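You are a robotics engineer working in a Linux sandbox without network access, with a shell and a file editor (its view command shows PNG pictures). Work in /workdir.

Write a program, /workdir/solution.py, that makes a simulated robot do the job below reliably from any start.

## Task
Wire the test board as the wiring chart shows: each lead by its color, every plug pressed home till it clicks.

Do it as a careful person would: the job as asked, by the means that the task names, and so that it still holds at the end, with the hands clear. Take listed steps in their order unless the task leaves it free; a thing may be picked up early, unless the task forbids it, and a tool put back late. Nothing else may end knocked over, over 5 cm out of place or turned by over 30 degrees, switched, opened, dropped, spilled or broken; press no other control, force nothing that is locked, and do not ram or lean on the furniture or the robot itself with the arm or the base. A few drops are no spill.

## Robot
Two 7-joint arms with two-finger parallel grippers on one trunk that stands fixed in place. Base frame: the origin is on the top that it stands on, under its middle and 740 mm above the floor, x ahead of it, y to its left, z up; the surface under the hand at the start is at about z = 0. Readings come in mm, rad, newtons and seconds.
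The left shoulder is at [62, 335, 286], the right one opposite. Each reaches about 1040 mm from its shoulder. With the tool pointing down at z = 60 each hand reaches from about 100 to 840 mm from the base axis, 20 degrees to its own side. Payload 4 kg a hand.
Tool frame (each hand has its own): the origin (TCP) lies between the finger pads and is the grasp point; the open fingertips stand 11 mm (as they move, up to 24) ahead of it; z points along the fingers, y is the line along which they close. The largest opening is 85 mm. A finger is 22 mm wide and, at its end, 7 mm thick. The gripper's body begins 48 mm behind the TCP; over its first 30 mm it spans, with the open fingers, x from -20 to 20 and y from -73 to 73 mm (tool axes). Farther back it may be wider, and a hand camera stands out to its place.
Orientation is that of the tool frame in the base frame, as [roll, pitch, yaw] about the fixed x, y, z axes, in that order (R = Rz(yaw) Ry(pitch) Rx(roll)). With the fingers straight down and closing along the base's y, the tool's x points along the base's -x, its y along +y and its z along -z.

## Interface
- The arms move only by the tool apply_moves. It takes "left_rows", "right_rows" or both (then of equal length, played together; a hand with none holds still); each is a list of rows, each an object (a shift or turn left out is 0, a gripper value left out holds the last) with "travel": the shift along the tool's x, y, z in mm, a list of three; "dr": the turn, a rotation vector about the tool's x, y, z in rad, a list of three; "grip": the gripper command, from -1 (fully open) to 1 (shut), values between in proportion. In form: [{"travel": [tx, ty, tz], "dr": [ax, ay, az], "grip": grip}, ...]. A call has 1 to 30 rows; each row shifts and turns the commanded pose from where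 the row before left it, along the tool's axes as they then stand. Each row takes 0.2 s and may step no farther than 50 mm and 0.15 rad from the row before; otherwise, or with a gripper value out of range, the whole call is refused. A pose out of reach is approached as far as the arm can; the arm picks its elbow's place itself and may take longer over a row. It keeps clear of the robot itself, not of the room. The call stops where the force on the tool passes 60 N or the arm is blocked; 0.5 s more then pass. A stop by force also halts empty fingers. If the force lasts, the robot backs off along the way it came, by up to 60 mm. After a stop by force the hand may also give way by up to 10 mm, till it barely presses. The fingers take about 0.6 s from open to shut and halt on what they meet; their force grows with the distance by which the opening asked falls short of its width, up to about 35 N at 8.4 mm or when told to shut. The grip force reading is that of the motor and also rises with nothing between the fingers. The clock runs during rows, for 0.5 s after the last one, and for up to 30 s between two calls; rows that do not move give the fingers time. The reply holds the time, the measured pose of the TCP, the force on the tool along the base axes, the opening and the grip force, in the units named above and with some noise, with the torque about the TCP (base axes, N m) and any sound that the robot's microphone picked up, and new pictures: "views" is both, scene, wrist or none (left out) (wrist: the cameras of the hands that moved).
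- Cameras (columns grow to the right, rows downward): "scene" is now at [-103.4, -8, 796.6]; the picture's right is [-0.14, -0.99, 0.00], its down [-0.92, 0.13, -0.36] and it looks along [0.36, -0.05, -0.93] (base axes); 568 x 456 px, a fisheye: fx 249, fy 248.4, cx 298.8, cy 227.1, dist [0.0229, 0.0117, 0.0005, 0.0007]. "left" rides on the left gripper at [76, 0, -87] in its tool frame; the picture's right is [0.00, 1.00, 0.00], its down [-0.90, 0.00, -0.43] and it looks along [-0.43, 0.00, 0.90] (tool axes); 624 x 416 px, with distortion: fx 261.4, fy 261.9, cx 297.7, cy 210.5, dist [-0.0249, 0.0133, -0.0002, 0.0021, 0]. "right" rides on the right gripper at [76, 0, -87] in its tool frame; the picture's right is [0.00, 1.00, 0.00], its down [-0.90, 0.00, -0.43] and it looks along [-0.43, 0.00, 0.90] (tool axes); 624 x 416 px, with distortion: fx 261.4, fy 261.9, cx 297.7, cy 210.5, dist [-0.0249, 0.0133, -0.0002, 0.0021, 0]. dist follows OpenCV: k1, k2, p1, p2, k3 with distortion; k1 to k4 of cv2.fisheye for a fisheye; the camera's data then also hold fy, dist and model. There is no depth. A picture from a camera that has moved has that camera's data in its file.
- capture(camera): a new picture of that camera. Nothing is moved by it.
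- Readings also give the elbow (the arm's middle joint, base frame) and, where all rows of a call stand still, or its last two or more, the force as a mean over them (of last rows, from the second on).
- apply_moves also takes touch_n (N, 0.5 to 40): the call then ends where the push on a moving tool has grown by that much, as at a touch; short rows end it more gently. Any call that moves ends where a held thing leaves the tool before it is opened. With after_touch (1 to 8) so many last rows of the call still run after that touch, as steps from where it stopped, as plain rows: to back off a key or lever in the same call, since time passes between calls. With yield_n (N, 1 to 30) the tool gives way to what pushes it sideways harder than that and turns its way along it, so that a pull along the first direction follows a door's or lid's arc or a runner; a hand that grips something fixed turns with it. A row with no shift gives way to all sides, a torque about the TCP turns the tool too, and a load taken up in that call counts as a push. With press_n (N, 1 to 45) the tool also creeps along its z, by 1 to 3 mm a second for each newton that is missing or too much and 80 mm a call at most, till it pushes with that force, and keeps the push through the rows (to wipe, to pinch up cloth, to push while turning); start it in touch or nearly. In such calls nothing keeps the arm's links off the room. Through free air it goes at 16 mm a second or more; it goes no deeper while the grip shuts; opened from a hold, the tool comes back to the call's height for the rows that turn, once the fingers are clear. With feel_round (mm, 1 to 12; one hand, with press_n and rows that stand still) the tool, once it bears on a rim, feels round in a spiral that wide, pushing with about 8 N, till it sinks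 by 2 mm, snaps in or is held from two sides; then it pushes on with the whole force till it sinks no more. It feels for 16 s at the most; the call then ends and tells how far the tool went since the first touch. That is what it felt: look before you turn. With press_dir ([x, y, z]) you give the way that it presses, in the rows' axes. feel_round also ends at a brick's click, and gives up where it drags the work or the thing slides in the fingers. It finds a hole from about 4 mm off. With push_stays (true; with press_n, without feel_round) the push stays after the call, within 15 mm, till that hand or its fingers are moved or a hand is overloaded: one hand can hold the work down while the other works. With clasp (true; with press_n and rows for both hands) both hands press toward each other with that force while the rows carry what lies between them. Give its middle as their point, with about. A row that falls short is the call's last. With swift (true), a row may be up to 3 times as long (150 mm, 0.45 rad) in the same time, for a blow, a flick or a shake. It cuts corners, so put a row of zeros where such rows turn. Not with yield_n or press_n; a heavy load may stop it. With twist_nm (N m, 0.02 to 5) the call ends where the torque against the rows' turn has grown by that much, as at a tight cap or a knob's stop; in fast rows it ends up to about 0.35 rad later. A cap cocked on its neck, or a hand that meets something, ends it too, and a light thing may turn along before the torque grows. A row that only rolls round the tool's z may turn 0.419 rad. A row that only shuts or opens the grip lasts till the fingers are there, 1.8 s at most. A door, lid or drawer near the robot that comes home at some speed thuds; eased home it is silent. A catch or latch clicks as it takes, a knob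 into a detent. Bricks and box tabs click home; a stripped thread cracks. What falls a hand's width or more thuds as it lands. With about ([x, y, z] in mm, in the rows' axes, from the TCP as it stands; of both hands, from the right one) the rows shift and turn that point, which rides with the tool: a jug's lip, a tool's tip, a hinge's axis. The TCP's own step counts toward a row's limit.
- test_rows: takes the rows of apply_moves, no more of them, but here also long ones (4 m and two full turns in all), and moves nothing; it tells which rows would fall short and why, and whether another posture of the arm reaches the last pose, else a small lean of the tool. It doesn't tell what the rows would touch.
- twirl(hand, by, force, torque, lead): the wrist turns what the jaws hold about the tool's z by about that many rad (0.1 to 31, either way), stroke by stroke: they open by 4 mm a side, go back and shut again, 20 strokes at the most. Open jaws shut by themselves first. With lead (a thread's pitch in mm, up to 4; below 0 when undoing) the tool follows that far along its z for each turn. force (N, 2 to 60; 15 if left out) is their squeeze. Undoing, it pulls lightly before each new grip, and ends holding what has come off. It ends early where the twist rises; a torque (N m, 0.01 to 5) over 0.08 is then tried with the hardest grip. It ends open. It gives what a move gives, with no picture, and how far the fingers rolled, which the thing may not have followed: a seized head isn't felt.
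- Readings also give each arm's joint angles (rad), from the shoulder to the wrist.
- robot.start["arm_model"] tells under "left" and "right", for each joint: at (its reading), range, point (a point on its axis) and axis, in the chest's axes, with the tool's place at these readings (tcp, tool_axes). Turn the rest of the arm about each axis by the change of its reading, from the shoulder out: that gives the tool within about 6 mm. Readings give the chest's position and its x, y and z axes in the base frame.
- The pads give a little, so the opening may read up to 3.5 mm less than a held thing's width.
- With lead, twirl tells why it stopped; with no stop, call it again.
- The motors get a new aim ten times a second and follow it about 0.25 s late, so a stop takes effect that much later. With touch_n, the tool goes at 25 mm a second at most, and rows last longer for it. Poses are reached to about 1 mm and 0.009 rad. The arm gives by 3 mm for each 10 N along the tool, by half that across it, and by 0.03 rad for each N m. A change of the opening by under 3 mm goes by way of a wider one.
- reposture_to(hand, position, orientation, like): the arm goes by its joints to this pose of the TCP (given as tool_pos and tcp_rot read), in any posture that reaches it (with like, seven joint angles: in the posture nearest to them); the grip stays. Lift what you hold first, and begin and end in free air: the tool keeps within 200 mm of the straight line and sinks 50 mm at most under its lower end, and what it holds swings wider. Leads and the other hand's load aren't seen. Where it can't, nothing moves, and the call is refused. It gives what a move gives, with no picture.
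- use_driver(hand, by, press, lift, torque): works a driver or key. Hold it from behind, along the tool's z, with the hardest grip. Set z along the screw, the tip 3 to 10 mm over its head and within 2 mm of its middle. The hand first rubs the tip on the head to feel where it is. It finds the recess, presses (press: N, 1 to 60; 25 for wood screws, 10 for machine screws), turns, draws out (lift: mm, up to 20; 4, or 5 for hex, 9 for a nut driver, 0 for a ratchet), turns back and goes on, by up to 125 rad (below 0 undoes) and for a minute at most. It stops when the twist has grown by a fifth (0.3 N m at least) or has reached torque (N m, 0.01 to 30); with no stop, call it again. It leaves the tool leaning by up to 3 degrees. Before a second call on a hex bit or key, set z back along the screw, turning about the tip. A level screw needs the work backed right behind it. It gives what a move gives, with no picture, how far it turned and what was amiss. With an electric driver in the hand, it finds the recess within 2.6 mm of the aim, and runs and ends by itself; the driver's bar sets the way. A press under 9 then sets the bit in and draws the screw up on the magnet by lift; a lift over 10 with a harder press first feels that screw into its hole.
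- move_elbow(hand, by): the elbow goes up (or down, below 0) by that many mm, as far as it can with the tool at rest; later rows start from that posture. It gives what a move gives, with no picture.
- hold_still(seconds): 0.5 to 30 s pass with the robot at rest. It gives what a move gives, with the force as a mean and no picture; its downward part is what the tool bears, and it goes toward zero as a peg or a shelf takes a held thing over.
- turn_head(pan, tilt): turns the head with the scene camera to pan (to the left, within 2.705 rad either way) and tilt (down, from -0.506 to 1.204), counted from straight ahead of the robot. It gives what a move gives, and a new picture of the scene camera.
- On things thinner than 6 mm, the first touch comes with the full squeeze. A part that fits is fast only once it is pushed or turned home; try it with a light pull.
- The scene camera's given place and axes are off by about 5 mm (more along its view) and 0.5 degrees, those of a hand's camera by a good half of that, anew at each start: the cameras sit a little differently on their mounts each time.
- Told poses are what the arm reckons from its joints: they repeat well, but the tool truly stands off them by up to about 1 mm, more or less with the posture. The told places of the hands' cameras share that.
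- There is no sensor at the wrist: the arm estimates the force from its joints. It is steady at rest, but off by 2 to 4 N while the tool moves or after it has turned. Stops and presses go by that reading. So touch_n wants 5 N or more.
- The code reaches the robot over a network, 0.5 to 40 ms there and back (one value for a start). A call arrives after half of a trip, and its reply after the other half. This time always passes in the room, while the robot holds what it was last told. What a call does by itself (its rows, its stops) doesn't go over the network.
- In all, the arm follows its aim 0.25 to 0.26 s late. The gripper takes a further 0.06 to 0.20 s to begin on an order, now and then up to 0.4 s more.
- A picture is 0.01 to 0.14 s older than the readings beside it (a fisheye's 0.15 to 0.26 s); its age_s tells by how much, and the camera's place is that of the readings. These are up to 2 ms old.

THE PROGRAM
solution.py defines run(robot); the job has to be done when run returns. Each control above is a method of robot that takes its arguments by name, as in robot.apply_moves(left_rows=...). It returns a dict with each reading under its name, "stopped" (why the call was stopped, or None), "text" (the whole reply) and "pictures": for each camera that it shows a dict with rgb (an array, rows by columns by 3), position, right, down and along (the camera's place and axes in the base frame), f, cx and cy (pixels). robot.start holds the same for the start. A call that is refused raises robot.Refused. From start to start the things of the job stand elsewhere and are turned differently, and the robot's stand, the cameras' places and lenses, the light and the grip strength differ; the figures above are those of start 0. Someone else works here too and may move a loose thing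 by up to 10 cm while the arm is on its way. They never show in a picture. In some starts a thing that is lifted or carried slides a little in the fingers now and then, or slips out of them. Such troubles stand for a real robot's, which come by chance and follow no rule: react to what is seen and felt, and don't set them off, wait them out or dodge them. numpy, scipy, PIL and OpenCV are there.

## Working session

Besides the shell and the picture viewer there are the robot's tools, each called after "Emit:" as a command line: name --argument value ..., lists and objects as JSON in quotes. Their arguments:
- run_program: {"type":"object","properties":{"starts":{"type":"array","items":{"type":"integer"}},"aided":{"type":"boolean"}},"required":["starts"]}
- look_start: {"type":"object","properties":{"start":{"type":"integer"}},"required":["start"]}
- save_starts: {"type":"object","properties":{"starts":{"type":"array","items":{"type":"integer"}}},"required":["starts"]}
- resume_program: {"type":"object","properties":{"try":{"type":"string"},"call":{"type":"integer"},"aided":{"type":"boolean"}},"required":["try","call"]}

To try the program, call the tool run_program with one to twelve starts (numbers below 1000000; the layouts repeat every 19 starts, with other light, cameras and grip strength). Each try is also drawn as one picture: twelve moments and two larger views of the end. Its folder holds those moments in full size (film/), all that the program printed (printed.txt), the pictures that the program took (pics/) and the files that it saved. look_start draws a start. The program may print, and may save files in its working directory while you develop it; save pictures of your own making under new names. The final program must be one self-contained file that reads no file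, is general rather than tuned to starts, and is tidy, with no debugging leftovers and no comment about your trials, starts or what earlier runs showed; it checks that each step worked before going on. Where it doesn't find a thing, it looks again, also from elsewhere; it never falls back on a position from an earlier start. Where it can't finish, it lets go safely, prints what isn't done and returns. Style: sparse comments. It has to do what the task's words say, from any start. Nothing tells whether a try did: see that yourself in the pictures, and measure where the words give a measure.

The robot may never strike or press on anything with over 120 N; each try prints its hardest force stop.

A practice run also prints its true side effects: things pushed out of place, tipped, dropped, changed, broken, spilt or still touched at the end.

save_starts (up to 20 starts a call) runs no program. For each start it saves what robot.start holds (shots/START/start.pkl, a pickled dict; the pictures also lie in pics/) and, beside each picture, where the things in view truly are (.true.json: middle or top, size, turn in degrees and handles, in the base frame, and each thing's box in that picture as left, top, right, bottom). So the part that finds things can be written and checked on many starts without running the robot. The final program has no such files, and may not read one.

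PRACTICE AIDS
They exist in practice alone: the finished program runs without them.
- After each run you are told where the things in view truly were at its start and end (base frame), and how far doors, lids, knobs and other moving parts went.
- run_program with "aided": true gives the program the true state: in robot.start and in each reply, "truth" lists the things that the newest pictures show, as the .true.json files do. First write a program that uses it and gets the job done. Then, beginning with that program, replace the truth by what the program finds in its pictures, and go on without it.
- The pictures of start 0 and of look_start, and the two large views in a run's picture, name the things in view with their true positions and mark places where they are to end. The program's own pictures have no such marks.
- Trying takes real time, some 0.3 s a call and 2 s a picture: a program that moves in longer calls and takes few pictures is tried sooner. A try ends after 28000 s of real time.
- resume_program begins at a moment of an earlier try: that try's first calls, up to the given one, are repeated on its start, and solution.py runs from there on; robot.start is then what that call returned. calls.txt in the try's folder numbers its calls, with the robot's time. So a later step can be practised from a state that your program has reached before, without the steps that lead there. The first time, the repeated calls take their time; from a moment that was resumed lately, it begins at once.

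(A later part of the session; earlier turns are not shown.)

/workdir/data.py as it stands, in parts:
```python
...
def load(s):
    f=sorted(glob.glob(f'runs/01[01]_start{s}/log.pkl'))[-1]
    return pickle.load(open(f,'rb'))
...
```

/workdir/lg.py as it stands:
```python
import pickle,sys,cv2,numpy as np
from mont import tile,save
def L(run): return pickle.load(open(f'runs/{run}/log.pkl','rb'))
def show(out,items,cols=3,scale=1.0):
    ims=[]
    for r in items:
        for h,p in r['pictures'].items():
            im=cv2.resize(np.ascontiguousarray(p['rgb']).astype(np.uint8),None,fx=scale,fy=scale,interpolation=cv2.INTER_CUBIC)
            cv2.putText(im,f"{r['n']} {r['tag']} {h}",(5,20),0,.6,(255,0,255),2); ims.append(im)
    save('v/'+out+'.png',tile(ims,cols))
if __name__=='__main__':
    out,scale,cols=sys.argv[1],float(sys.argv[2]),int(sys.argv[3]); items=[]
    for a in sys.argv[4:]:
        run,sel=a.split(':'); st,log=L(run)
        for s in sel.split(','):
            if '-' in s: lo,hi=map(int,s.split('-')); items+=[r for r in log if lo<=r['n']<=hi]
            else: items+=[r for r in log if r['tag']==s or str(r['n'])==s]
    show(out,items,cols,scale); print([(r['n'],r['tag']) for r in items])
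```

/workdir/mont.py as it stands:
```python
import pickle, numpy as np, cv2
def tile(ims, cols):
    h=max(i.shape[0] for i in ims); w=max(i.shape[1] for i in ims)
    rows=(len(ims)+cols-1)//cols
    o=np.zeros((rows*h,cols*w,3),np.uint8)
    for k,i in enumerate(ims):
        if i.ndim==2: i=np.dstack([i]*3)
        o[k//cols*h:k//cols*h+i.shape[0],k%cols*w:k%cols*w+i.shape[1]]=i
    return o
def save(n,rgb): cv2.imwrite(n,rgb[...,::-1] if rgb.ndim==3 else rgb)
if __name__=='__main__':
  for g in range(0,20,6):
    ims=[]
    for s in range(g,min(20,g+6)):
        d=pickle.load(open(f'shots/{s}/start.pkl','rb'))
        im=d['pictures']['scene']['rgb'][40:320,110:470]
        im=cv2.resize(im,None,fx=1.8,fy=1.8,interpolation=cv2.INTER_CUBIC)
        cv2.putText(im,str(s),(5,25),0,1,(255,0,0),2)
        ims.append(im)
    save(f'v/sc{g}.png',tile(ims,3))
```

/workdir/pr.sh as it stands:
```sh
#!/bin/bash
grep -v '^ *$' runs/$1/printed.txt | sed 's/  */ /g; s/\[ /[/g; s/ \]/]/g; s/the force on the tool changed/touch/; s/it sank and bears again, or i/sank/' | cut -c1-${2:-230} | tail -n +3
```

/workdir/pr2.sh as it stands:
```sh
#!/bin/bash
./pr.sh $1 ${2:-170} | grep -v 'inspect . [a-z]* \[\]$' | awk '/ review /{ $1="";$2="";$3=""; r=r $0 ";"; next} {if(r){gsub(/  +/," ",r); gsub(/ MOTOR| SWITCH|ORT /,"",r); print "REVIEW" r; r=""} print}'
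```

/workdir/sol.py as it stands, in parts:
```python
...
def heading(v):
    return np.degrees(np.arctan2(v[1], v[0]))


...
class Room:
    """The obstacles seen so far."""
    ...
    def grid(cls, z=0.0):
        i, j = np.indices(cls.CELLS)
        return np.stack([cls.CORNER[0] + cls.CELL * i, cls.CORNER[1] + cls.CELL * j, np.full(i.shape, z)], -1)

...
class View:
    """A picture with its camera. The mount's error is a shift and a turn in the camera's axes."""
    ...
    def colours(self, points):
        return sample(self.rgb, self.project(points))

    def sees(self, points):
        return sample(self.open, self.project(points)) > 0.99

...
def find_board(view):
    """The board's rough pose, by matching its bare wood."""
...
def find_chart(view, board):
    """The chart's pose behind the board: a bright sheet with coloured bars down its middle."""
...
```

```bash
cd /workdir && cat > sm.sh <<'EOF'
#!/bin/bash
p=$1; shift
for s in "$@"; do echo "== $s"; ./pr2.sh ${p}_start$s | grep -v ' held \| push \|station\| hover \|inspect\| plans \|REVIEW\|^{\|PORT 2.), \|All leads\|END\|had to be moved' | sed 's/^([^)]*)//; s/^\[[0-9]* #/[#/; s/\([0-9]\)\.[0-9]* /\1 /g; s/\.0\([],]\)/\1/g; s/np.float64//g' | awk '/SEATED/{gsub(/[^A-Za-z0-9 ]/,""); printf "%s%s ", substr($3,1,2), ($3=="PORT"?$4:""); next} / tow /{printf "%s ", $0; next} /pinched/{printf "pinched %s ", $NF; next} {print}' | uniq -c | sed 's/^ *1 //' | cut -c1-200 | head -${N:-40}; echo; done
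EOF
chmod +x sm.sh; N=8 ./sm.sh 018 27; ./sm.sh 018 44 20 22 31 23 25 28 33
```

```text
== 27
[#58] tow right 2 [425 -246 26.6] 36 [-0 -0 -0.9] [-82 -1 2.1] pinched 2 [#70] laid [340 -180 5.8] 4 2.8
PO [#152] search red [[345, -264, 9]]
[#152] tow right 1 [347 -239 33.1] 36 [-0 -0 -0.9] [-20 0 -5.] pinched 16 [#165] laid [401 -199 4.6] 77 16.0
BA IN PO5 [#344] search white [[358, 737, 8], [479, 60, 8], [312, 737, 8], [331, 531, 9]]
The white lead: no loose plug of it is to be seen.
[#403] search white [[651, 474, 7], [579, -103, 7], [670, -133, 7], [429, 116, 61]]
The white lead: no loose plug of it is to be seen.
[#488] search white [[-78, 30, 8], [547, 677, 7], [628, 368, 7], [322, 164, 87]]

== 44
PO BA PO5 [#195] tow right 3 [94 95 28.6] 30 [0 -0 -0.9] [-6 -0 2.] pinched 16 [#218] laid [140 180 7.6] 15 16.1
IN BU [#317] tow right 2 [223 -204 76.4] 30 [0 -0 -0.8] [-3 -1 3.] pinched 2 [#330] laid [259 -339 8.4] -82 2.8
PO8 LE [#428] tow left 1 [236 150 40.2] 30 [-0 0 -0.9] [3 -3 10.5] pinched 14 [#441] laid [160 219 10.8] -43 14.0
PO2 [#495] tow left 3 [100 -206 28.6] 30 [0 -0 -0.9] [-5 0 2.2] pinched 16 [#512] laid [98 -205 8.4] -37 16.1
RI PO3 [#651] search white [[391, -190, 8], [395, -47, 9], [351, -3, 73], [225, -155, 74]]
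The white lead: no loose plug of it is to be seen.
[#723] search white [[387, -185, 8], [449, 89, 7], [520, 129, 8], [563, 151, 9]]
The white lead: no loose plug of it is to be seen.
[#772] search white [[221, -180, 27], [202, -187, 44], [345, -12, 57], [232, 129, 50]]
The white lead: no loose plug of it is to be seen.
The white lead: the fingers didn't close on the plug in PORT 8.
[#861] search white [[327, -68, 50], [349, -2, 67]]
The white lead: no loose plug of it is to be seen.
[#896] search white [[454, 94, 7], [350, -3, 72], [225, -156, 75], [225, 117, 49]]
The white lead: no loose plug of it is to be seen.
The white lead: the fingers didn't close on the plug in PORT 8.
[#984] search white [[394, -47, 9], [416, -197, 7], [351, -3, 72], [225, -156, 75]]
The white lead: no loose plug of it is to be seen.
[#1054] search white [[386, -184, 8], [579, 160, 7], [519, 128, 7]]
The white lead: no loose plug of it is to be seen.
Not done: white plug in BUMP SWITCH

== 20
PO BA IN PO5 BU PO8 [#365] narrowed [0 -0 8.]
The yellow lead: the fingers met something above the plug.
[#375] tow left 1 [249 162 39.4] 36 [-0 0 -0.9] [-32 -1 9.3] pinched 2 [#388] laid [140 180 11.3] -17 2.8
LE [#460] search yellow [[350, 116, 26], [328, 205, 8]]
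The yellow lead: no loose plug of it is to be seen.
[#498] search yellow [[352, 118, 23]]
The yellow lead: no loose plug of it is to be seen.
[#539] search yellow [[307, 224, 8]]
The yellow lead: no loose plug of it is to be seen.
The yellow lead: the fingers didn't close on the plug in LEFT MOTOR.
RI PO3 [#687] search yellow [[358, 112, 22], [290, 105, 30], [346, 214, 7]]
The yellow lead: the hand has no room at the plug.
[#744] search yellow [[283, 120, 28], [328, 199, 8], [336, 125, 25]]
The yellow lead: no loose plug of it is to be seen.
The yellow lead: the fingers didn't close on the plug in LEFT MOTOR.
[#806] search yellow [[326, 209, 8]]
[#818] over yellow {'blue'}
PO2 

== 22
[#57] over red {'green'}
[#66] over blue {'yellow'}
BU PO8 The yellow lead: the hand has no room at the plug.
LE [#237] search yellow [[232, 124, 9], [293, 109, 33], [296, 202, 7], [172, 71, 7]]
[#245] tow left 1 [232 125 36.] 30 [0 0 -1.] [-1 0 7.2] pinched 14 [#259] laid [180 80 8.9] 58 14.1
The yellow lead: the hand has no room at the plug.
[#309] search yellow [[191, 94, 8], [287, 127, 35], [315, 96, 45], [210, 116, 7]]
The yellow lead: the plug can't be stood upright for PORT 2.
[#350] laid [180 -19 7.8] 60 14.1
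!! [745 #369] apply_moves None pop []
LE [#401] tow left 1 [395 308 27.3] 30 [0 0 -1.] [-0 0 -0.7] pinched 14 [#414] laid [419 320 10.5] -154 14.1
RI [#498] search green [[228, -217, 9], [174, -249, 7], [315, -229, 8]]
[#512] over green {'red'}
[#545] search green [[228, -211, 7], [175, -249, 7]]
PO3 PO BA PO2 IN PO5 

== 31
PO BA IN [#179] tow left 0 [338 302 35.3] 36 [0 0 -1.] [-29 -0 2.4] pinched 3 [#191] laid [320 340 8.1] -1 3.1
PO5 BU PO8 !! [655 #343] reposture_to None pop []
LE [#402] search blue [[493, 81, 8], [485, 47, 7], [484, 196, 8], [360, 173, 26]]
[#427] tow left 7 [373 238 43.9] 23 [0 -0 -0.9] [-6 0 -0.5] pinched 16 [#444] laid [359 360 11.7] -60 16.1
[#487] search blue [[394, 345, 9], [376, 150, 37], [347, 152, 48], [474, 236, 8]]
The blue lead: no loose plug of it is to be seen.
PO2 [#586] search blue [[436, 288, 7], [365, 156, 54]]
The blue lead: no loose plug of it is to be seen.
!! [1198 #614] apply_moves None pop []
PO5 [#671] search blue [[199, 82, 8], [248, 152, 7], [238, 114, 38], [218, 115, 7]]
IN RI PO3 

== 23
[#59] over red {'green'}
IN [#105] over blue {'yellow'}
BU PO8 [#224] search yellow [[306, 296, 11]]
[#224] over yellow {'blue'}
PO5 [#280] regrip [(22.0), (-22.0)] 21.6
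[#285] regrip [(-22.0)] 0.0
The yellow lead: the fingers didn't close on the plug's sides.
[#323] search yellow [[277, 320, 10], [292, 296, 8], [312, 295, 48]]
[#340] narrowed [-0 0 8.1]
The yellow lead: the fingers met something above the plug.
[#374] search yellow [[288, 312, 7], [307, 288, 8], [340, 292, 7]]
[#384] tow left 3 [319 289 45.8] 36 [0 0 -1.] [-53 -0 6.1] pinched 3 [#401] laid [283 369 6.4] -38 3.2
RI PO3 PO BA  [8 -1 0.8] 14 lag 5 [12 -1 3.6] 14 lag 2.9!! [1265 #636] apply_moves None pop []
LE [#688] search blue [[363, 153, 49], [378, 297, 7], [337, 302, 7], [336, 336, 7]]
[#702] tow left 2 [364 310 25.3] 24 [0 0 -1.] [-39 -20 -23.] pinched 2 [#714] laid [379 339 20.4] 81 2.3
[#731] regrip [(-22.0), (22.0)] 19.6
IN [#768] tow left 2 [277 313 30.] 30 [-0 -0 -0.8] [-4 0 2.4] pinched 14 [#781] laid [299 379 11.2] -92 14.0
PO2 

== 25
PO BA PO5 [#194] tow right 3 [91 98 29.7] 30 [0 -0 -0.9] [-6 -0 1.6] pinched 15 [#215] laid [139 180 7.5] 16 15.9
[#230] over blue {'white'}
BU PO8 IN LE [#396] tow left 1 [224 147 40.9] 30 [-0 0 -0.9] [3 -2 10.6] pinched 16 [#409] laid [219 200 10.7] -42 15.9
PO2 [#462] tow left 3 [100 -206 28.5] 30 [0 -0 -0.9] [-6 -0 1.9] pinched 15 [#478] laid [98 -206 14.1] -38 15.9
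RI PO3 

== 28
PO [#102] tow right 2 [158 -242 30.1] 36 [-0 -0 -0.8] [-58 -2 5.9] pinched 3 [#115] laid [199 -359 5.1] 37 3.5
BA PO5 [#210] tow right 4 [208 152 34.6] 13 [0 -0 -0.9] [-59 3 3.5] pinched 2 [#230] laid [220 220 5.4] -18 2.9
[#254] narrowed [-0 -0 -0.3]
IN BU PO8 [#387] narrowed [-0 -0 3.1]
LE PO2 RI [#508] tow left 2 [187 -236 37.7] 30 [0 0 -1.] [-1 1 7.] pinched 14 [#528] laid [240 -340 10.3] -10 14.1
PO3 

== 33
PO BA IN PO5 BU The white lead: the hand has no room at the plug.
[#290] tow right 0 [487 -311 29.6] 30 [0 0 -1.] [0 -0 -0.7] pinched 14 [#302] laid [419 -319 10.] 79 14.0
PO8 LE PO2 RI PO3 
```

```bash
cd /workdir && cat src/d_board.py src/d_chart.py
```

```text
def outline(middle, size, z, step, margin):
    """Points round a level rectangle, and the outward direction at each."""
    points, outward = [], []
    for normal in (X, Y, -X, -Y):
        along = np.cross(Z, normal)
        half, out = abs(along[:2]) @ size / 2 - margin, abs(normal[:2]) @ size / 2
        for s in np.linspace(-half, half, int(2 * half / step) + 2):
            points.append((*middle, z) + out * normal + s * along)
            outward.append(normal)
    return np.array(points), np.array(outward)


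def find_steps(view, image, points, tangents, outward, span, signed=True, masked=True):
    """Where the image falls most steeply near each point of an edge: pixels, their outward normals, how clear each is."""
    pixels = view.project(points)
    normals = unit(view.project(points + tangents) - pixels)[:, ::-1] * (1, -1)
    normals *= np.sign(((view.project(points + outward) - pixels) * normals).sum(1))[:, None]
    offsets = np.arange(-span - 1.25, span + 1.3, 0.25)
    lines = pixels[:, None] + offsets[:, None] * normals[:, None]
    profile = sample(image, lines)
    fall = profile[:, :-8] - profile[:, 8:]
    fall = fall if signed else abs(fall)
    k = np.clip(fall.argmax(1), 1, fall.shape[1] - 2)
    before, peak, after = (fall[np.arange(len(k)), k + d] for d in (-1, 0, 1))
    offset = offsets[k + 4] + 0.125 * np.clip((before - after) / np.minimum(before + after - 2 * peak, -1e-6), -2, 2)
    seen = (sample(view.open, lines).min(1) >= 0.99 * masked) & (peak >= np.maximum(before, after))
    return pixels + offset[:, None] * normals, normals, peak * seen


def board_steps(view, board, span):
    """Edges of the board as seen in one view: points in the board's frame, pixels and normals."""
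    eye = board.local(view.pose.p)
    shade = np.log(view.rgb.mean(2) + 25)
    warmth = (view.rgb[..., 0] - view.rgb[..., 2]) / 60
    rim, outward = outline((0, 0), BOARD_SIZE[:2], BOARD_SIZE[2], 12, 8)
    rim[((eye - rim) * outward).sum(1) > 0, 2] = 0
    groups = [(warmth, rim, outward, True)]
    groups += [(-warmth, *outline(middle, LABEL_SIZE, BOARD_SIZE[2], 9, 3), True) for middle in LABELS]
    if span < 4:
        groups += [(shade, *outline(at[:2], SOCKET_MOUTH, at[2], 2.5, 2.5), False)
                   for name, at in SOCKETS.items() if name not in ROUND_SOCKETS]
    found = []
    for image, points, outward, signed in groups:
        pixels, normals, clear = find_steps(view, image, board(points), np.cross(Z, outward) @ board.R.T,
                                            outward @ board.R.T, span, signed)
        sight = points[:, None] + unit(eye - points)[:, None] * np.arange(6, 70, 5)[:, None]
        keep = (clear > 0.1) & (housing_distance(sight).min(1) > 2)
        found.append((points[keep], pixels[keep], normals[keep]))
    return [np.concatenate(part) for part in zip(*found)]


def finger_steps(view, tool, gap, span):
    """Edges of the hand's own fingertips: points in the base frame, pixels and normals."""
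    edges = [((-11, side * gap / 2, z), Z, -side * Y) for side in (1, -1) for z in (6, 12, 18)]
    edges += [((8.5, side * (gap / 2 + y), finger_reach(gap)), Y, Z) for side in (1, -1) for y in (1.5, 3.5, 5.5)]
    points, tangents, outward = np.moveaxis(np.array(edges), 1, 0) @ tool.R.T
    darkness = -np.log(view.rgb.mean(2) + 25)
    pixels, normals, clear = find_steps(view, darkness, tool.p + points, tangents, outward, span, masked=False)
    return [part[clear > 0.3] for part in (tool.p + points, pixels, 3 * normals)]


def calibrate(views, tools, gap, board):
    """The board's pose and the error of a hand camera's mount, from several of its views, and the misfit in pixels."""
    def apply(state):
        for view in views:
            view.pose = view.told.nudged(state[:6])
        return board.nudged([*state[6:9], 0, 0, state[9]])

    def misses(state):
        frames = apply(state), Pose((0, 0, 0))
        return np.concatenate([((view.project(frame(points)) - pixels) * normals).sum(1) for view, found in zip(views, steps)
                               for frame, (points, pixels, normals) in zip(frames, found)] + [state / spread])

    spread = np.array([4, 4, 5, 0.01, 0.01, 0.01, 30, 30, 0.3, 0.1])
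    state = np.zeros(10)
    for span in (14, 9, 5, 3, 2, 2):
        pose = apply(state)
        steps = [(board_steps(view, pose, span), finger_steps(view, tool, gap, max(span, 5))) for view, tool in zip(views, tools)]
        fit = least_squares(misses, state, loss="soft_l1", f_scale=span / 4, x_scale=spread)
        state = fit.x
    return apply(state), state[:6], np.median(abs(fit.fun))


def oddities(view, room):
    """Pixels that are much brighter than the table, and pixels that differ from it in any way."""
    shades = np.log(cv2.blur(view.rgb, (3, 3)) + 20)
    rows, columns = np.indices(view.open.shape) / 300 - 0.9
    terms = np.stack([rows ** i * columns ** j for i in range(3) for j in range(3 - i)], -1).astype(np.float32)
    spots = Room.grid()[::3, ::3].reshape(-1, 3)
    spots = spots[(abs(room.board.local(spots)[:, :2] + (60, 0)) < (260, 560)).all(1)]
    pixels = view.project(spots[view.sees(spots) & (room.distance(spots) > 25)])
    seen, at = sample(shades, pixels), sample(terms, pixels)
    table = np.ptp(seen, axis=1) < 0.25
    if table.sum() < 100:
        return np.ones((2, *view.open.shape), np.float32)
    level = np.median(seen[table], 0)
    slope = np.zeros((terms.shape[2], 3))
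    for _ in range(4):
        off = seen - level - at @ slope
        table = (np.ptp(off, axis=1) < 0.1) & (abs(off[:, 0]) < 0.3)
        slope = np.linalg.solve(at[table].T @ at[table] + 0.02 * len(at) * np.eye(len(slope)), at[table].T @ (seen - level)[table])
    off = shades - level - terms @ slope
    bright = (off[..., 0] > 0.25) & (np.ptp(off, axis=2) < 0.3)
    return np.float32([bright, bright | (np.ptp(off, axis=2) > 0.11) | (off[..., 0] < -0.35)])


def map_obstacles(views, room):
    """Enters the tall sheets and the low things that most views agree on; cables are too thin to count."""
    def footprint(kind, z, gaps, width):
        grid = Room.grid(z)
        odd = [cv2.morphologyEx(sample(mask[kind], view.project(grid)), cv2.MORPH_CLOSE, disc(gaps))
               for view, mask in zip(views, masks)]
        seen = np.array([view.sees(grid) for view in views])
        taken = ((odd * seen).sum(0) > 0.72 * seen.sum(0)) & (room.distance(Room.grid()) > 14)
        taken = cv2.dilate(cv2.erode(np.uint8(taken), disc(width)), disc(1.4 * width))
        return np.minimum(cv2.distanceTransform(1 - taken, cv2.DIST_L2, 5), 1e3) * Room.CELL - Room.CELL / 2

    masks = [oddities(view, room) for view in views]
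    room.tall, room.low = footprint(0, 0, 6, 11), footprint(1, 20, 1, 3.5)


# ---------------------------------------------------------------- the chart

def chart_face(chart):
    return chart @ Pose((0, 0, 0), turn(Y, CHART_LEAN))


def chart_border(step):
    points, outward = outline((CHART_SIZE[1] / 2, 0), CHART_SIZE[::-1], 0, step, 15)
    return points[:, ::-1], outward[:, ::-1]


def find_chart(view, board):
    """The chart's pose behind the board: a bright sheet with coloured bars down its middle."""
    border, outward = chart_border(70)
    bars = np.array([(0, y, z) for y in np.linspace(*CHART_ICON, 3) for z in CHART_ROWS])
    points = np.r_[border - 9 * outward, border + 9 * outward, bars]
    light = np.log(view.rgb[..., 2] + 8)
    vivid = np.ptp(view.rgb, axis=2) / (view.rgb.max(2) + 8)
    places = board(np.stack([*np.mgrid[90:330:6, -320:321:8], np.zeros((40, 81))], -1)).reshape(-1, 3)
    best = (0.0, None)
    for yaw in np.arange(-28, 29, 4):
        R = board.R @ turn(Z, yaw)
        pixels = view.project(places[:, None] + chart_face(Pose((0, 0, 0), R))(points))
        inner, outer, centre = np.split(pixels, [len(border), 2 * len(border)], 1)
        scores = np.clip(sample(light, inner) - sample(light, outer), -0.3, 0.3).mean(1) * sample(vivid, centre).mean(1)
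        if scores.max() > best[0]:
            best = scores.max(), Pose(places[scores.argmax()], R)
    return fit_chart(view, best[1], (4, 2)) if best[0] > 0.04 else None


def fit_chart(view, chart, spans):
    def misses(state):
        face = chart_face(chart.nudged([*state[:2], 0, 0, 0, state[2] / 200]))
        return np.r_[((view.project(face(border)) - pixels) * normals).sum(1)[clear > 0.06], state / 10]

    border, outward = chart_border(10)
    blank = cv2.morphologyEx(np.log(view.rgb[..., 2] + 60), cv2.MORPH_CLOSE, disc(1 + 6 * view.scale(chart.p)))
    for span in spans:
        face = chart_face(chart)
        pixels, normals, clear = find_steps(view, blank, face(border), np.cross(X, outward) @ face.R.T, outward @ face.R.T, span)
        state = least_squares(misses, np.zeros(3), loss="soft_l1").x
        chart = chart.nudged([*state[:2], 0, 0, 0, state[2] / 200])
    return chart


def trimmed(ink):
    rows, columns = (np.flatnonzero(ink.max(axis) > 0.45 * ink.max()) for axis in (1, 0))
    return ink[rows[0]:rows[-1] + 1, columns[0]:columns[-1] + 1]


def likeness(ink, text):
    """How well a patch of ink matches a text."""
    page = Image.new("L", (700, 90))
    ImageDraw.Draw(page).text((8, 4), text, 255, ImageFont.load_default(60), stroke_width=2)
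    printed, padded, best = trimmed(np.float32(page)), np.pad(ink, 8), 0.0
    for shrink in (0, 2, 4):
        shape = np.pad(cv2.resize(printed, np.maximum(np.array(ink.shape[::-1]) - shrink, 1), interpolation=cv2.INTER_AREA), 5)
        for blur in (1.0, 2.0, 3.0):
            match = cv2.matchTemplate(padded, cv2.GaussianBlur(shape, (0, 0), blur), cv2.TM_CCOEFF_NORMED)
            best = max(best, match.max())
    return best


def chart_scores(view, chart):
    """For each row in view, how like each colour, each device and each port it looks."""
    def patch(left, right, top, bottom):
        z, y = np.mgrid[top:bottom:-0.4, left:right:-0.4]
        points = chart_face(chart)(np.stack([0 * y, y, z], -1))
        return view.colours(points) if view.sees(points).all() else None

    def ink(rgb):
        grey = rgb.mean(2)
        return trimmed(np.maximum(0.95 - grey / cv2.dilate(cv2.blur(grey, (5, 5)), np.ones((61, 61))), 1e-3))

    colours, devices, ports = (np.zeros((len(CHART_ROWS), len(names))) for names in (COLOURS, DEVICES, PORTS))
    for k, z in enumerate(CHART_ROWS):
        icon = patch(CHART_ICON[1] + 22, CHART_ICON[1] - 22, z + 14, z - 22)
        device, port = patch(202, 55, z + 24, z - 10), patch(-97, -202, z + 24, z - 10)
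        if icon is not None:
            paper = np.percentile(icon, 75, axis=(0, 1))
            tint = np.median(icon[25:45, 45:65], axis=(0, 1)) * 200 / paper
            colours[k] = [hue_match(tint, colour) if colour != "white" else 1 - np.ptp(tint) / 80 for colour in COLOURS]
        if device is not None:
            devices[k] = [likeness(ink(device), name) for name in DEVICES]
        if port is not None:
            word = ink(port)
            last = trimmed(word[:, -int(0.9 * len(word)):])
            numbered = max(likeness(word, name) for name in ("PORT 1", "PORT 8"))
            ports[k] = [likeness(last, name[-1]) + (likeness(word, name) if name == "POWER" else numbered) for name in PORTS]
    return colours, devices, ports


def read_chart(scores):
    """The two sockets of each colour, and by how much the least sure word beats its next best reading."""
    words, margins = [], []
    for table, names in zip(zip(*scores), (COLOURS, DEVICES, PORTS)):
        table = np.sum(table, 0)
        rows, picks = linear_sum_assignment(-table)
        words.append([names[k] for k in picks])
        margins += [table[row, k] - np.delete(table[row], k).max() for row, k in zip(rows, picks)]
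    return {colour: (device, port) for colour, device, port in zip(*words)}, min(margins)
```

```bash
cd /workdir && python3 - <<'EOF'
from hd import *
st,log=L('018_start29'); print([(r['n'],list(r['pictures'])) for r in log])
st,log=L('018_start27'); print([(r['n'],list(r['pictures'])[0][0]) for r in log[:24]])
EOF
python3 lg.py a 0.7 4 018_start29:1-20 018_start27:1-30; head -3 runs/018_start27/printed.txt | cut -c1-900
```

```text
[(8, ['scene']), (9, ['scene']), (10, ['scene']), (11, ['scene'])]
[(8, 's'), (9, 'r'), (11, 'r'), (14, 'r'), (16, 'r'), (19, 'r'), (21, 'r'), (23, 'r'), (25, 'r'), (30, 'l'), (32, 'l'), (34, 'l'), (36, 'l'), (38, 'l'), (40, 'l'), (42, 'l'), (44, 'l'), (46, 'l'), (48, 'l'), (55, 'r'), (58, 'r'), (61, 'r'), (66, 'r'), (77, 'r')]
[(8, ''), (9, ''), (10, ''), (11, 'end'), (8, ''), (9, ''), (11, ''), (14, ''), (16, ''), (19, ''), (21, ''), (23, ''), (25, ''), (30, '')]
[99 #48] {'red': ('BATTERY', 'POWER'), 'yellow': ('LEFT MOTOR', 'PORT 2'), 'green': ('RIGHT MOTOR', 'PORT 3'), 'blue': ('INTAKE MOTOR', 'PORT 5'), 'white': ('BUMP SWITCH', 'PORT 8')} [(array([358.9,  80.2,   0.4]), array([ 2.8,  3.3,  1.5, -0. , -0. ,  0. ])), (array([360.5,  80.7,  -1. ]), array([-0.4,  4.3,  1.8, -0. ,  0. , -0. ]))]
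{'red': [[336.0, -256.0, 7.0], [228.0, 565.0, 8.0], [249.0, 543.0, 7.0]], 'yellow': [[146.0, 216.0, 9.0], [140.0, 257.0, 7.0]], 'green': [[202.0, -191.0, 7.0], [226.0, -156.0, 7.0], [222.0, 653.0, 8.0]], 'blue': [[144.0, 436.0, 8.0], [161.0, 398.0, 7.0]], 'white': [[356.0, 738.0, 8.0], [292.0, 788.0, 7.0], [534.0, 666.0, 8.0], [327.0, 534.0, 8.0]]}
[140 #55] inspect r red []
```

View /workdir/v/a.png

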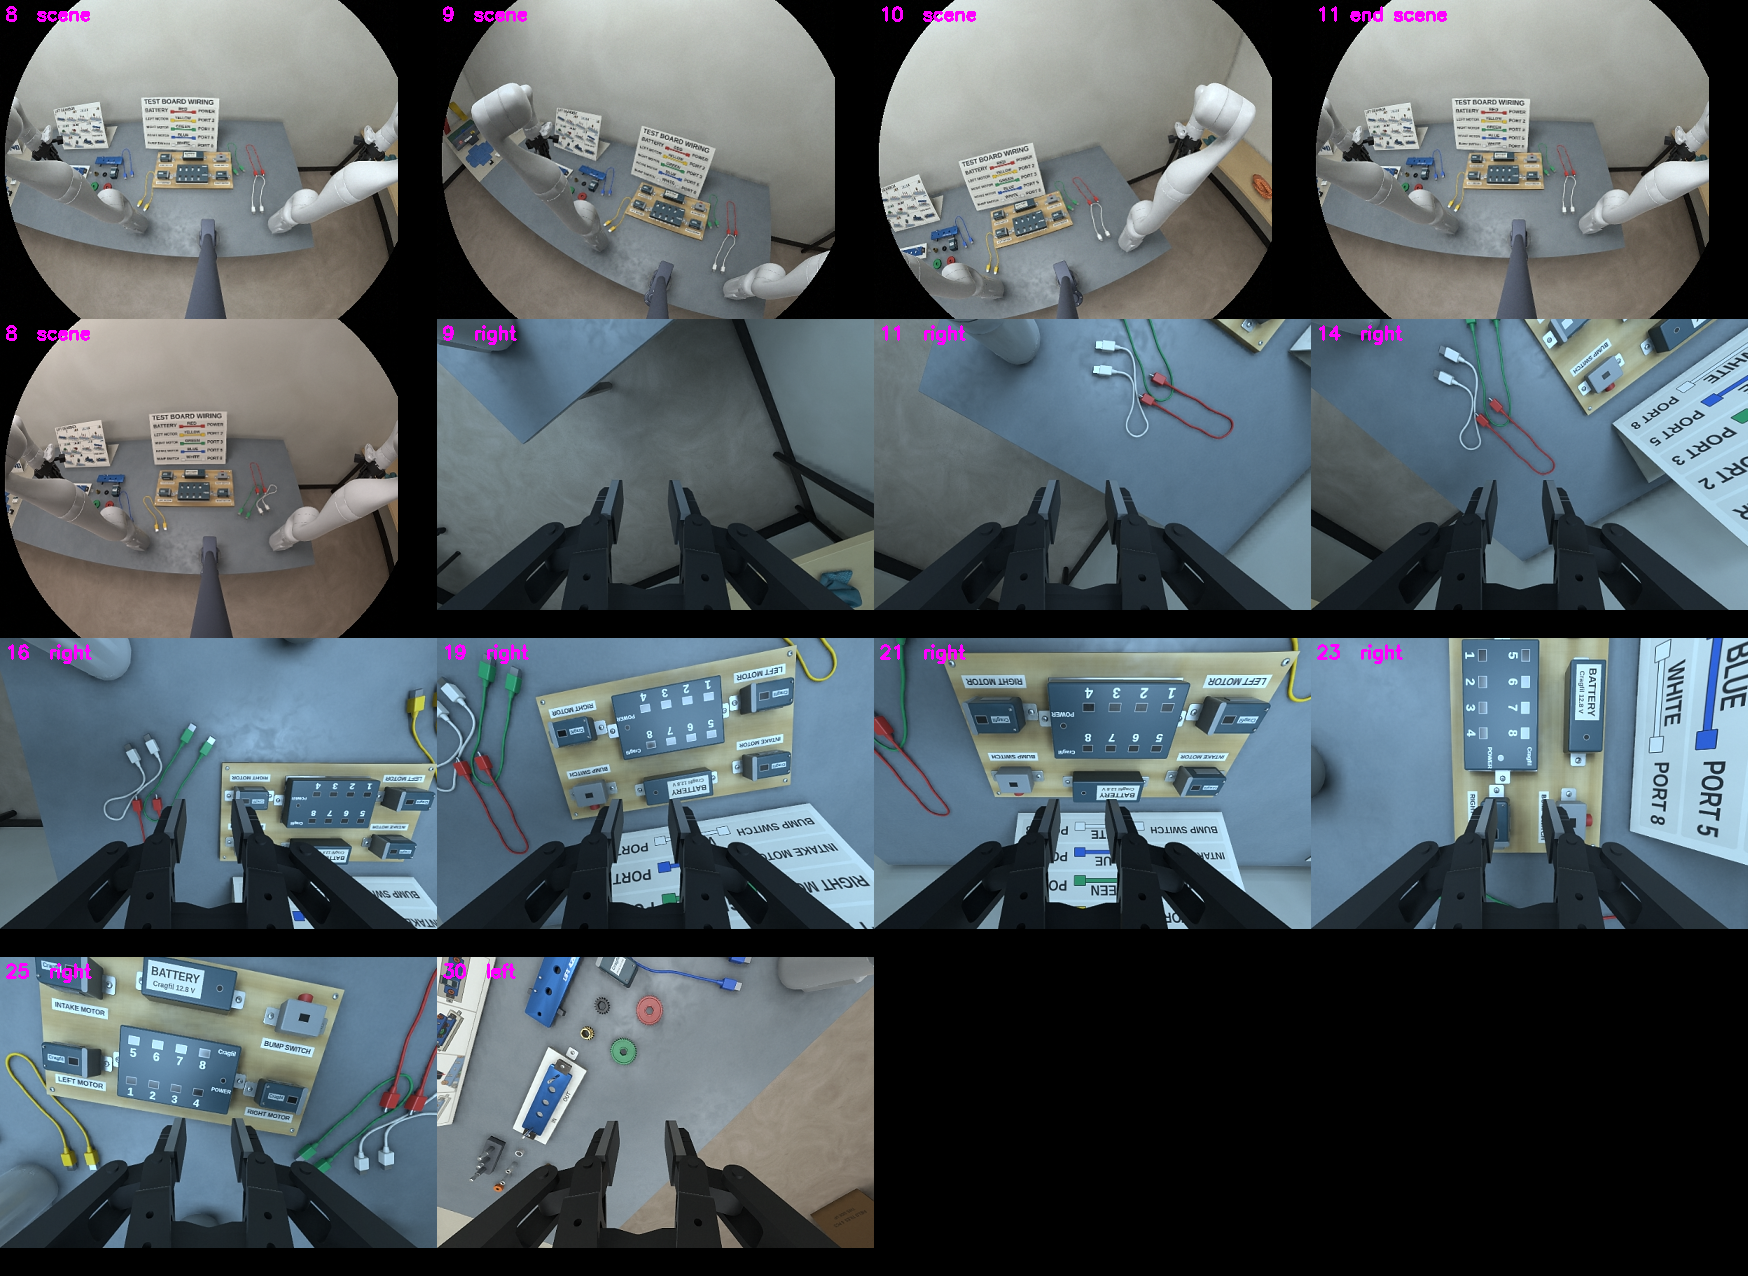

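```bash
cd /workdir && ls shots | tr '\n' ' '; cat data.py | head -30; python3 - <<'EOF'
from hd import *
st,log=L('018_start29')
for r in log[:3]:
    v=View(r['pictures']['scene']); b=find_board(v); print(b and (b.p,heading(b.R[:,0]))); c=b and find_chart(v,b); print(c and c.p)
    print(v.colours(np.array([[300,180,12],[440,190,12],[270,100,12],[200,0,0],[-300,0,-740.]])))
EOF
```

```text
0 1 10 11 12 13 14 15 16 17 18 19 2 3 4 5 6 7 8 9 import pickle,glob,numpy as np,cv2
from mont import tile,save
def load(s):
    f=sorted(glob.glob(f'runs/01[01]_start{s}/log.pkl'))[-1]
    return pickle.load(open(f,'rb'))
STARTS=[1,2,3,4,5,6,7,8,9,10,12,14]
def pic(r): return list(r['pictures'].values())[0]
def hand(r): return list(r['pictures'])[0]
from sol import *
np.set_printoptions(precision=2,suppress=True,linewidth=170)
def toolpose(r,h): return Pose(r[h+'_tool_pos'],Rotation.from_euler('xyz',r[h+'_tcp_rot']).as_matrix())
def mkview(r,mount=np.zeros(6),h=None):
    h=h or hand(r); v=View(r['pictures'][h],mount)
    if h!='scene':
        for low,high in hand_boxes(np.clip(r[h+'_finger_gap'],0,85)): v.hide(toolpose(r,h)(box_skin(low,high,200)))
        for y in (-330,330): v.hide_rod((60,y,0),(60,y,286),54)
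    return v
cal=pickle.load(open('cal.pkl','rb'))
def truthplugs(st,log):
    P={}
    for r in [st]+log:
        for t in r.get('truth',[]):
            if 'plug' in t['name'] and not any(k[0]==t['name'] and norm(np.array(k[1])-t['centre'])<8 for k in P): P[(t['name'],tuple(t['centre']))]=t
    return [(k[0].split()[0],Pose(t['centre'],turn(Z,t['yaw']-90))) for k,t in P.items()]
def truthchart(st):
    t=[t for t in st['truth'] if t['name']=='wiring chart'][0]
    return Pose(t['centre'][:2]+[0],turn(Z,t['yaw']+90))@Pose((-96.5,0,0))
None
None
[[161.7 147.6 116.6]
 [195.3 174.8 134.6]
 [163.3 148.7 119.6]
 [137.6 148.6 153.9]
 [ 78.   84.3  99. ]]
None
None
[[127.6 113.9  88.6]
 [178.9 158.7 120. ]
 [165.8 156.7 138.4]
 [113.6 122.5 127.6]
 [  0.    0.    0. ]]
None
None
[[155.4 140.9 112.1]
 [185.6 167.3 130.7]
 [157.1 141.2 107.1]
 [134.  144.5 149.9]
 [  0.    0.    0. ]]
```

Emit:
save_starts --starts '[100,101,102,103,104,105,106,107,108,109,110,111,112,113,114,115,116,117,118,119]'

```text
shots/100: start.pkl, pics/000_scene.true.json, pics/000_right.true.json, pics/000_left.true.json
shots/101: start.pkl, pics/000_scene.true.json, pics/000_right.true.json, pics/000_left.true.json
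shots/102: start.pkl, pics/000_scene.true.json, pics/000_right.true.json, pics/000_left.true.json
shots/103: start.pkl, pics/000_scene.true.json, pics/000_right.true.json, pics/000_left.true.json
shots/104: start.pkl, pics/000_scene.true.json, pics/000_right.true.json, pics/000_left.true.json
shots/105: start.pkl, pics/000_scene.true.json, pics/000_right.true.json, pics/000_left.true.json
shots/106: start.pkl, pics/000_scene.true.json, pics/000_right.true.json, pics/000_left.true.json
shots/107: start.pkl, pics/000_scene.true.json, pics/000_right.true.json, pics/000_left.true.json
shots/108: start.pkl, pics/000_scene.true.json, pics/000_right.true.json, pics/000_left.true.json
shots/109: start.pkl, pics/000_scene.true.json, pics/000_right.true.json, pics/000_left.true.json
shots/110: start.pkl, pics/000_scene.true.json, pics/000_right.true.json, pics/000_left.true.json
shots/111: start.pkl, pics/000_scene.true.json, pics/000_right.true.json, pics/000_left.true.json
shots/112: start.pkl, pics/000_scene.true.json, pics/000_right.true.json, pics/000_left.true.json
shots/113: start.pkl, pics/000_scene.true.json, pics/000_right.true.json, pics/000_left.true.json
shots/114: start.pkl, pics/000_scene.true.json, pics/000_right.true.json, pics/000_left.true.json
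shots/115: start.pkl, pics/000_scene.true.json, pics/000_right.true.json, pics/000_left.true.json
shots/116: start.pkl, pics/000_scene.true.json, pics/000_right.true.json, pics/000_left.true.json
shots/117: start.pkl, pics/000_scene.true.json, pics/000_right.true.json, pics/000_left.true.json
shots/118: start.pkl, pics/000_scene.true.json, pics/000_right.true.json, pics/000_left.true.json
shots/119: start.pkl, pics/000_scene.true.json, pics/000_right.true.json, pics/000_left.true.json
```

Emit:
save_starts --starts '[120,121,122,123,124,125,126,127,128,129,130,131,132,133,134,135,136,137,138,139]'

```text
shots/120: start.pkl, pics/000_scene.true.json, pics/000_right.true.json, pics/000_left.true.json
shots/121: start.pkl, pics/000_scene.true.json, pics/000_right.true.json, pics/000_left.true.json
shots/122: start.pkl, pics/000_scene.true.json, pics/000_right.true.json, pics/000_left.true.json
shots/123: start.pkl, pics/000_scene.true.json, pics/000_right.true.json, pics/000_left.true.json
shots/124: start.pkl, pics/000_scene.true.json, pics/000_right.true.json, pics/000_left.true.json
shots/125: start.pkl, pics/000_scene.true.json, pics/000_right.true.json, pics/000_left.true.json
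shots/126: start.pkl, pics/000_scene.true.json, pics/000_right.true.json, pics/000_left.true.json
shots/127: start.pkl, pics/000_scene.true.json, pics/000_right.true.json, pics/000_left.true.json
shots/128: start.pkl, pics/000_scene.true.json, pics/000_right.true.json, pics/000_left.true.json
shots/129: start.pkl, pics/000_scene.true.json, pics/000_right.true.json, pics/000_left.true.json
shots/130: start.pkl, pics/000_scene.true.json, pics/000_right.true.json, pics/000_left.true.json
shots/131: start.pkl, pics/000_scene.true.json, pics/000_right.true.json, pics/000_left.true.json
shots/132: start.pkl, pics/000_scene.true.json, pics/000_right.true.json, pics/000_left.true.json
shots/133: start.pkl, pics/000_scene.true.json, pics/000_right.true.json, pics/000_left.true.json
shots/134: start.pkl, pics/000_scene.true.json, pics/000_right.true.json, pics/000_left.true.json
shots/135: start.pkl, pics/000_scene.true.json, pics/000_right.true.json, pics/000_left.true.json
shots/136: start.pkl, pics/000_scene.true.json, pics/000_right.true.json, pics/000_left.true.json
shots/137: start.pkl, pics/000_scene.true.json, pics/000_right.true.json, pics/000_left.true.json
shots/138: start.pkl, pics/000_scene.true.json, pics/000_right.true.json, pics/000_left.true.json
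shots/139: start.pkl, pics/000_scene.true.json, pics/000_right.true.json, pics/000_left.true.json
```

Emit:
save_starts --starts '[140,141,142,143,144,145,146,147,148,149,150,151,152,153,154,155,156,157,158,159]'

```text
shots/140: start.pkl, pics/000_scene.true.json, pics/000_right.true.json, pics/000_left.true.json
shots/141: start.pkl, pics/000_scene.true.json, pics/000_right.true.json, pics/000_left.true.json
shots/142: start.pkl, pics/000_scene.true.json, pics/000_right.true.json, pics/000_left.true.json
shots/143: start.pkl, pics/000_scene.true.json, pics/000_right.true.json, pics/000_left.true.json
shots/144: start.pkl, pics/000_scene.true.json, pics/000_right.true.json, pics/000_left.true.json
shots/145: start.pkl, pics/000_scene.true.json, pics/000_right.true.json, pics/000_left.true.json
shots/146: start.pkl, pics/000_scene.true.json, pics/000_right.true.json, pics/000_left.true.json
shots/147: start.pkl, pics/000_scene.true.json, pics/000_right.true.json, pics/000_left.true.json
shots/148: start.pkl, pics/000_scene.true.json, pics/000_right.true.json, pics/000_left.true.json
shots/149: start.pkl, pics/000_scene.true.json, pics/000_right.true.json, pics/000_left.true.json
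shots/150: start.pkl, pics/000_scene.true.json, pics/000_right.true.json, pics/000_left.true.json
shots/151: start.pkl, pics/000_scene.true.json, pics/000_right.true.json, pics/000_left.true.json
shots/152: start.pkl, pics/000_scene.true.json, pics/000_right.true.json, pics/000_left.true.json
shots/153: start.pkl, pics/000_scene.true.json, pics/000_right.true.json, pics/000_left.true.json
shots/154: start.pkl, pics/000_scene.true.json, pics/000_right.true.json, pics/000_left.true.json
shots/155: start.pkl, pics/000_scene.true.json, pics/000_right.true.json, pics/000_left.true.json
shots/156: start.pkl, pics/000_scene.true.json, pics/000_right.true.json, pics/000_left.true.json
shots/157: start.pkl, pics/000_scene.true.json, pics/000_right.true.json, pics/000_left.true.json
shots/158: start.pkl, pics/000_scene.true.json, pics/000_right.true.json, pics/000_left.true.json
shots/159: start.pkl, pics/000_scene.true.json, pics/000_right.true.json, pics/000_left.true.json
```

```bash
cd /workdir && cat > t20.py <<'EOF'
from hd import *
import glob
rows=[];ims=[]
for f in sorted(glob.glob('shots/*/start.pkl'),key=lambda f:int(f.split('/')[1])):
    st=pickle.load(open(f,'rb')); s=int(f.split('/')[1])
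    for h,p in st['pictures'].items():
        v=View(p); G=Room.grid()[::2,::2].reshape(-1,3); G=G[(G[:,0]>80)&(G[:,0]<520)&(abs(G[:,1]+50)<480)]
        c=v.colours(G[v.sees(G)]); c=c[c.min(1)>45]; L_=np.log(c); ch=np.c_[L_[:,0]-L_[:,1],L_[:,2]-L_[:,1]]
        m=np.median(ch[ch[:,0]-ch[:,1]<np.percentile(ch[:,0]-ch[:,1],60)],0)
        rows.append((s,h,*m,np.median(c[:,1]),p['rgb']))
for h in ('scene','left','right'):
    a=np.array([r[2:5] for r in rows if r[1]==h]); print(h,np.round(np.percentile(np.c_[a[:,0]-a[:,1],(a[:,0]+a[:,1])/2]*100,[0,5,25,50,75,95,100],axis=0).T),np.percentile(a[:,2],[0,5,50,95,100]))
H=[r for r in rows if r[1]!='scene']; Sx=[r for r in rows if r[1]=='scene']
pick=[]
for R,n in ((H,2),(Sx,1)):
  for key in (lambda r:r[2]-r[3],lambda r:r[2]+r[3],lambda r:r[4]):
    o=sorted(R,key=key); pick+=o[:n]+o[-n:]
for r in pick:
    im=cv2.resize(np.uint8(r[5]),(312,208),interpolation=cv2.INTER_AREA); cv2.putText(im,f'{r[0]} {r[1]}',(3,15),0,.5,(255,0,255),1); ims.append(im)
save('v/a.png',tile(ims,6))
EOF
python3 t20.py
```

```text
scene [[-16. -11.  -7.  -3.   2.   8.  10.]
 [ -4.  -4.  -3.  -2.  -1.   1.   2.]] [ 84.3  92.6 117.  142.1 223.9]
left [[-17. -12.  -6.  -2.   2.  10.  26.]
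 [ -4.  -4.  -3.  -2.  -1.   0.   1.]] [109.4 114.  145.2 172.7 184.8]
right [[-14. -11.  -5.  -2.   4.  10.  15.]
 [ -4.  -4.  -3.  -2.  -1.   1.   2.]] [ 87.6 100.  129.  155.  170.4]
```

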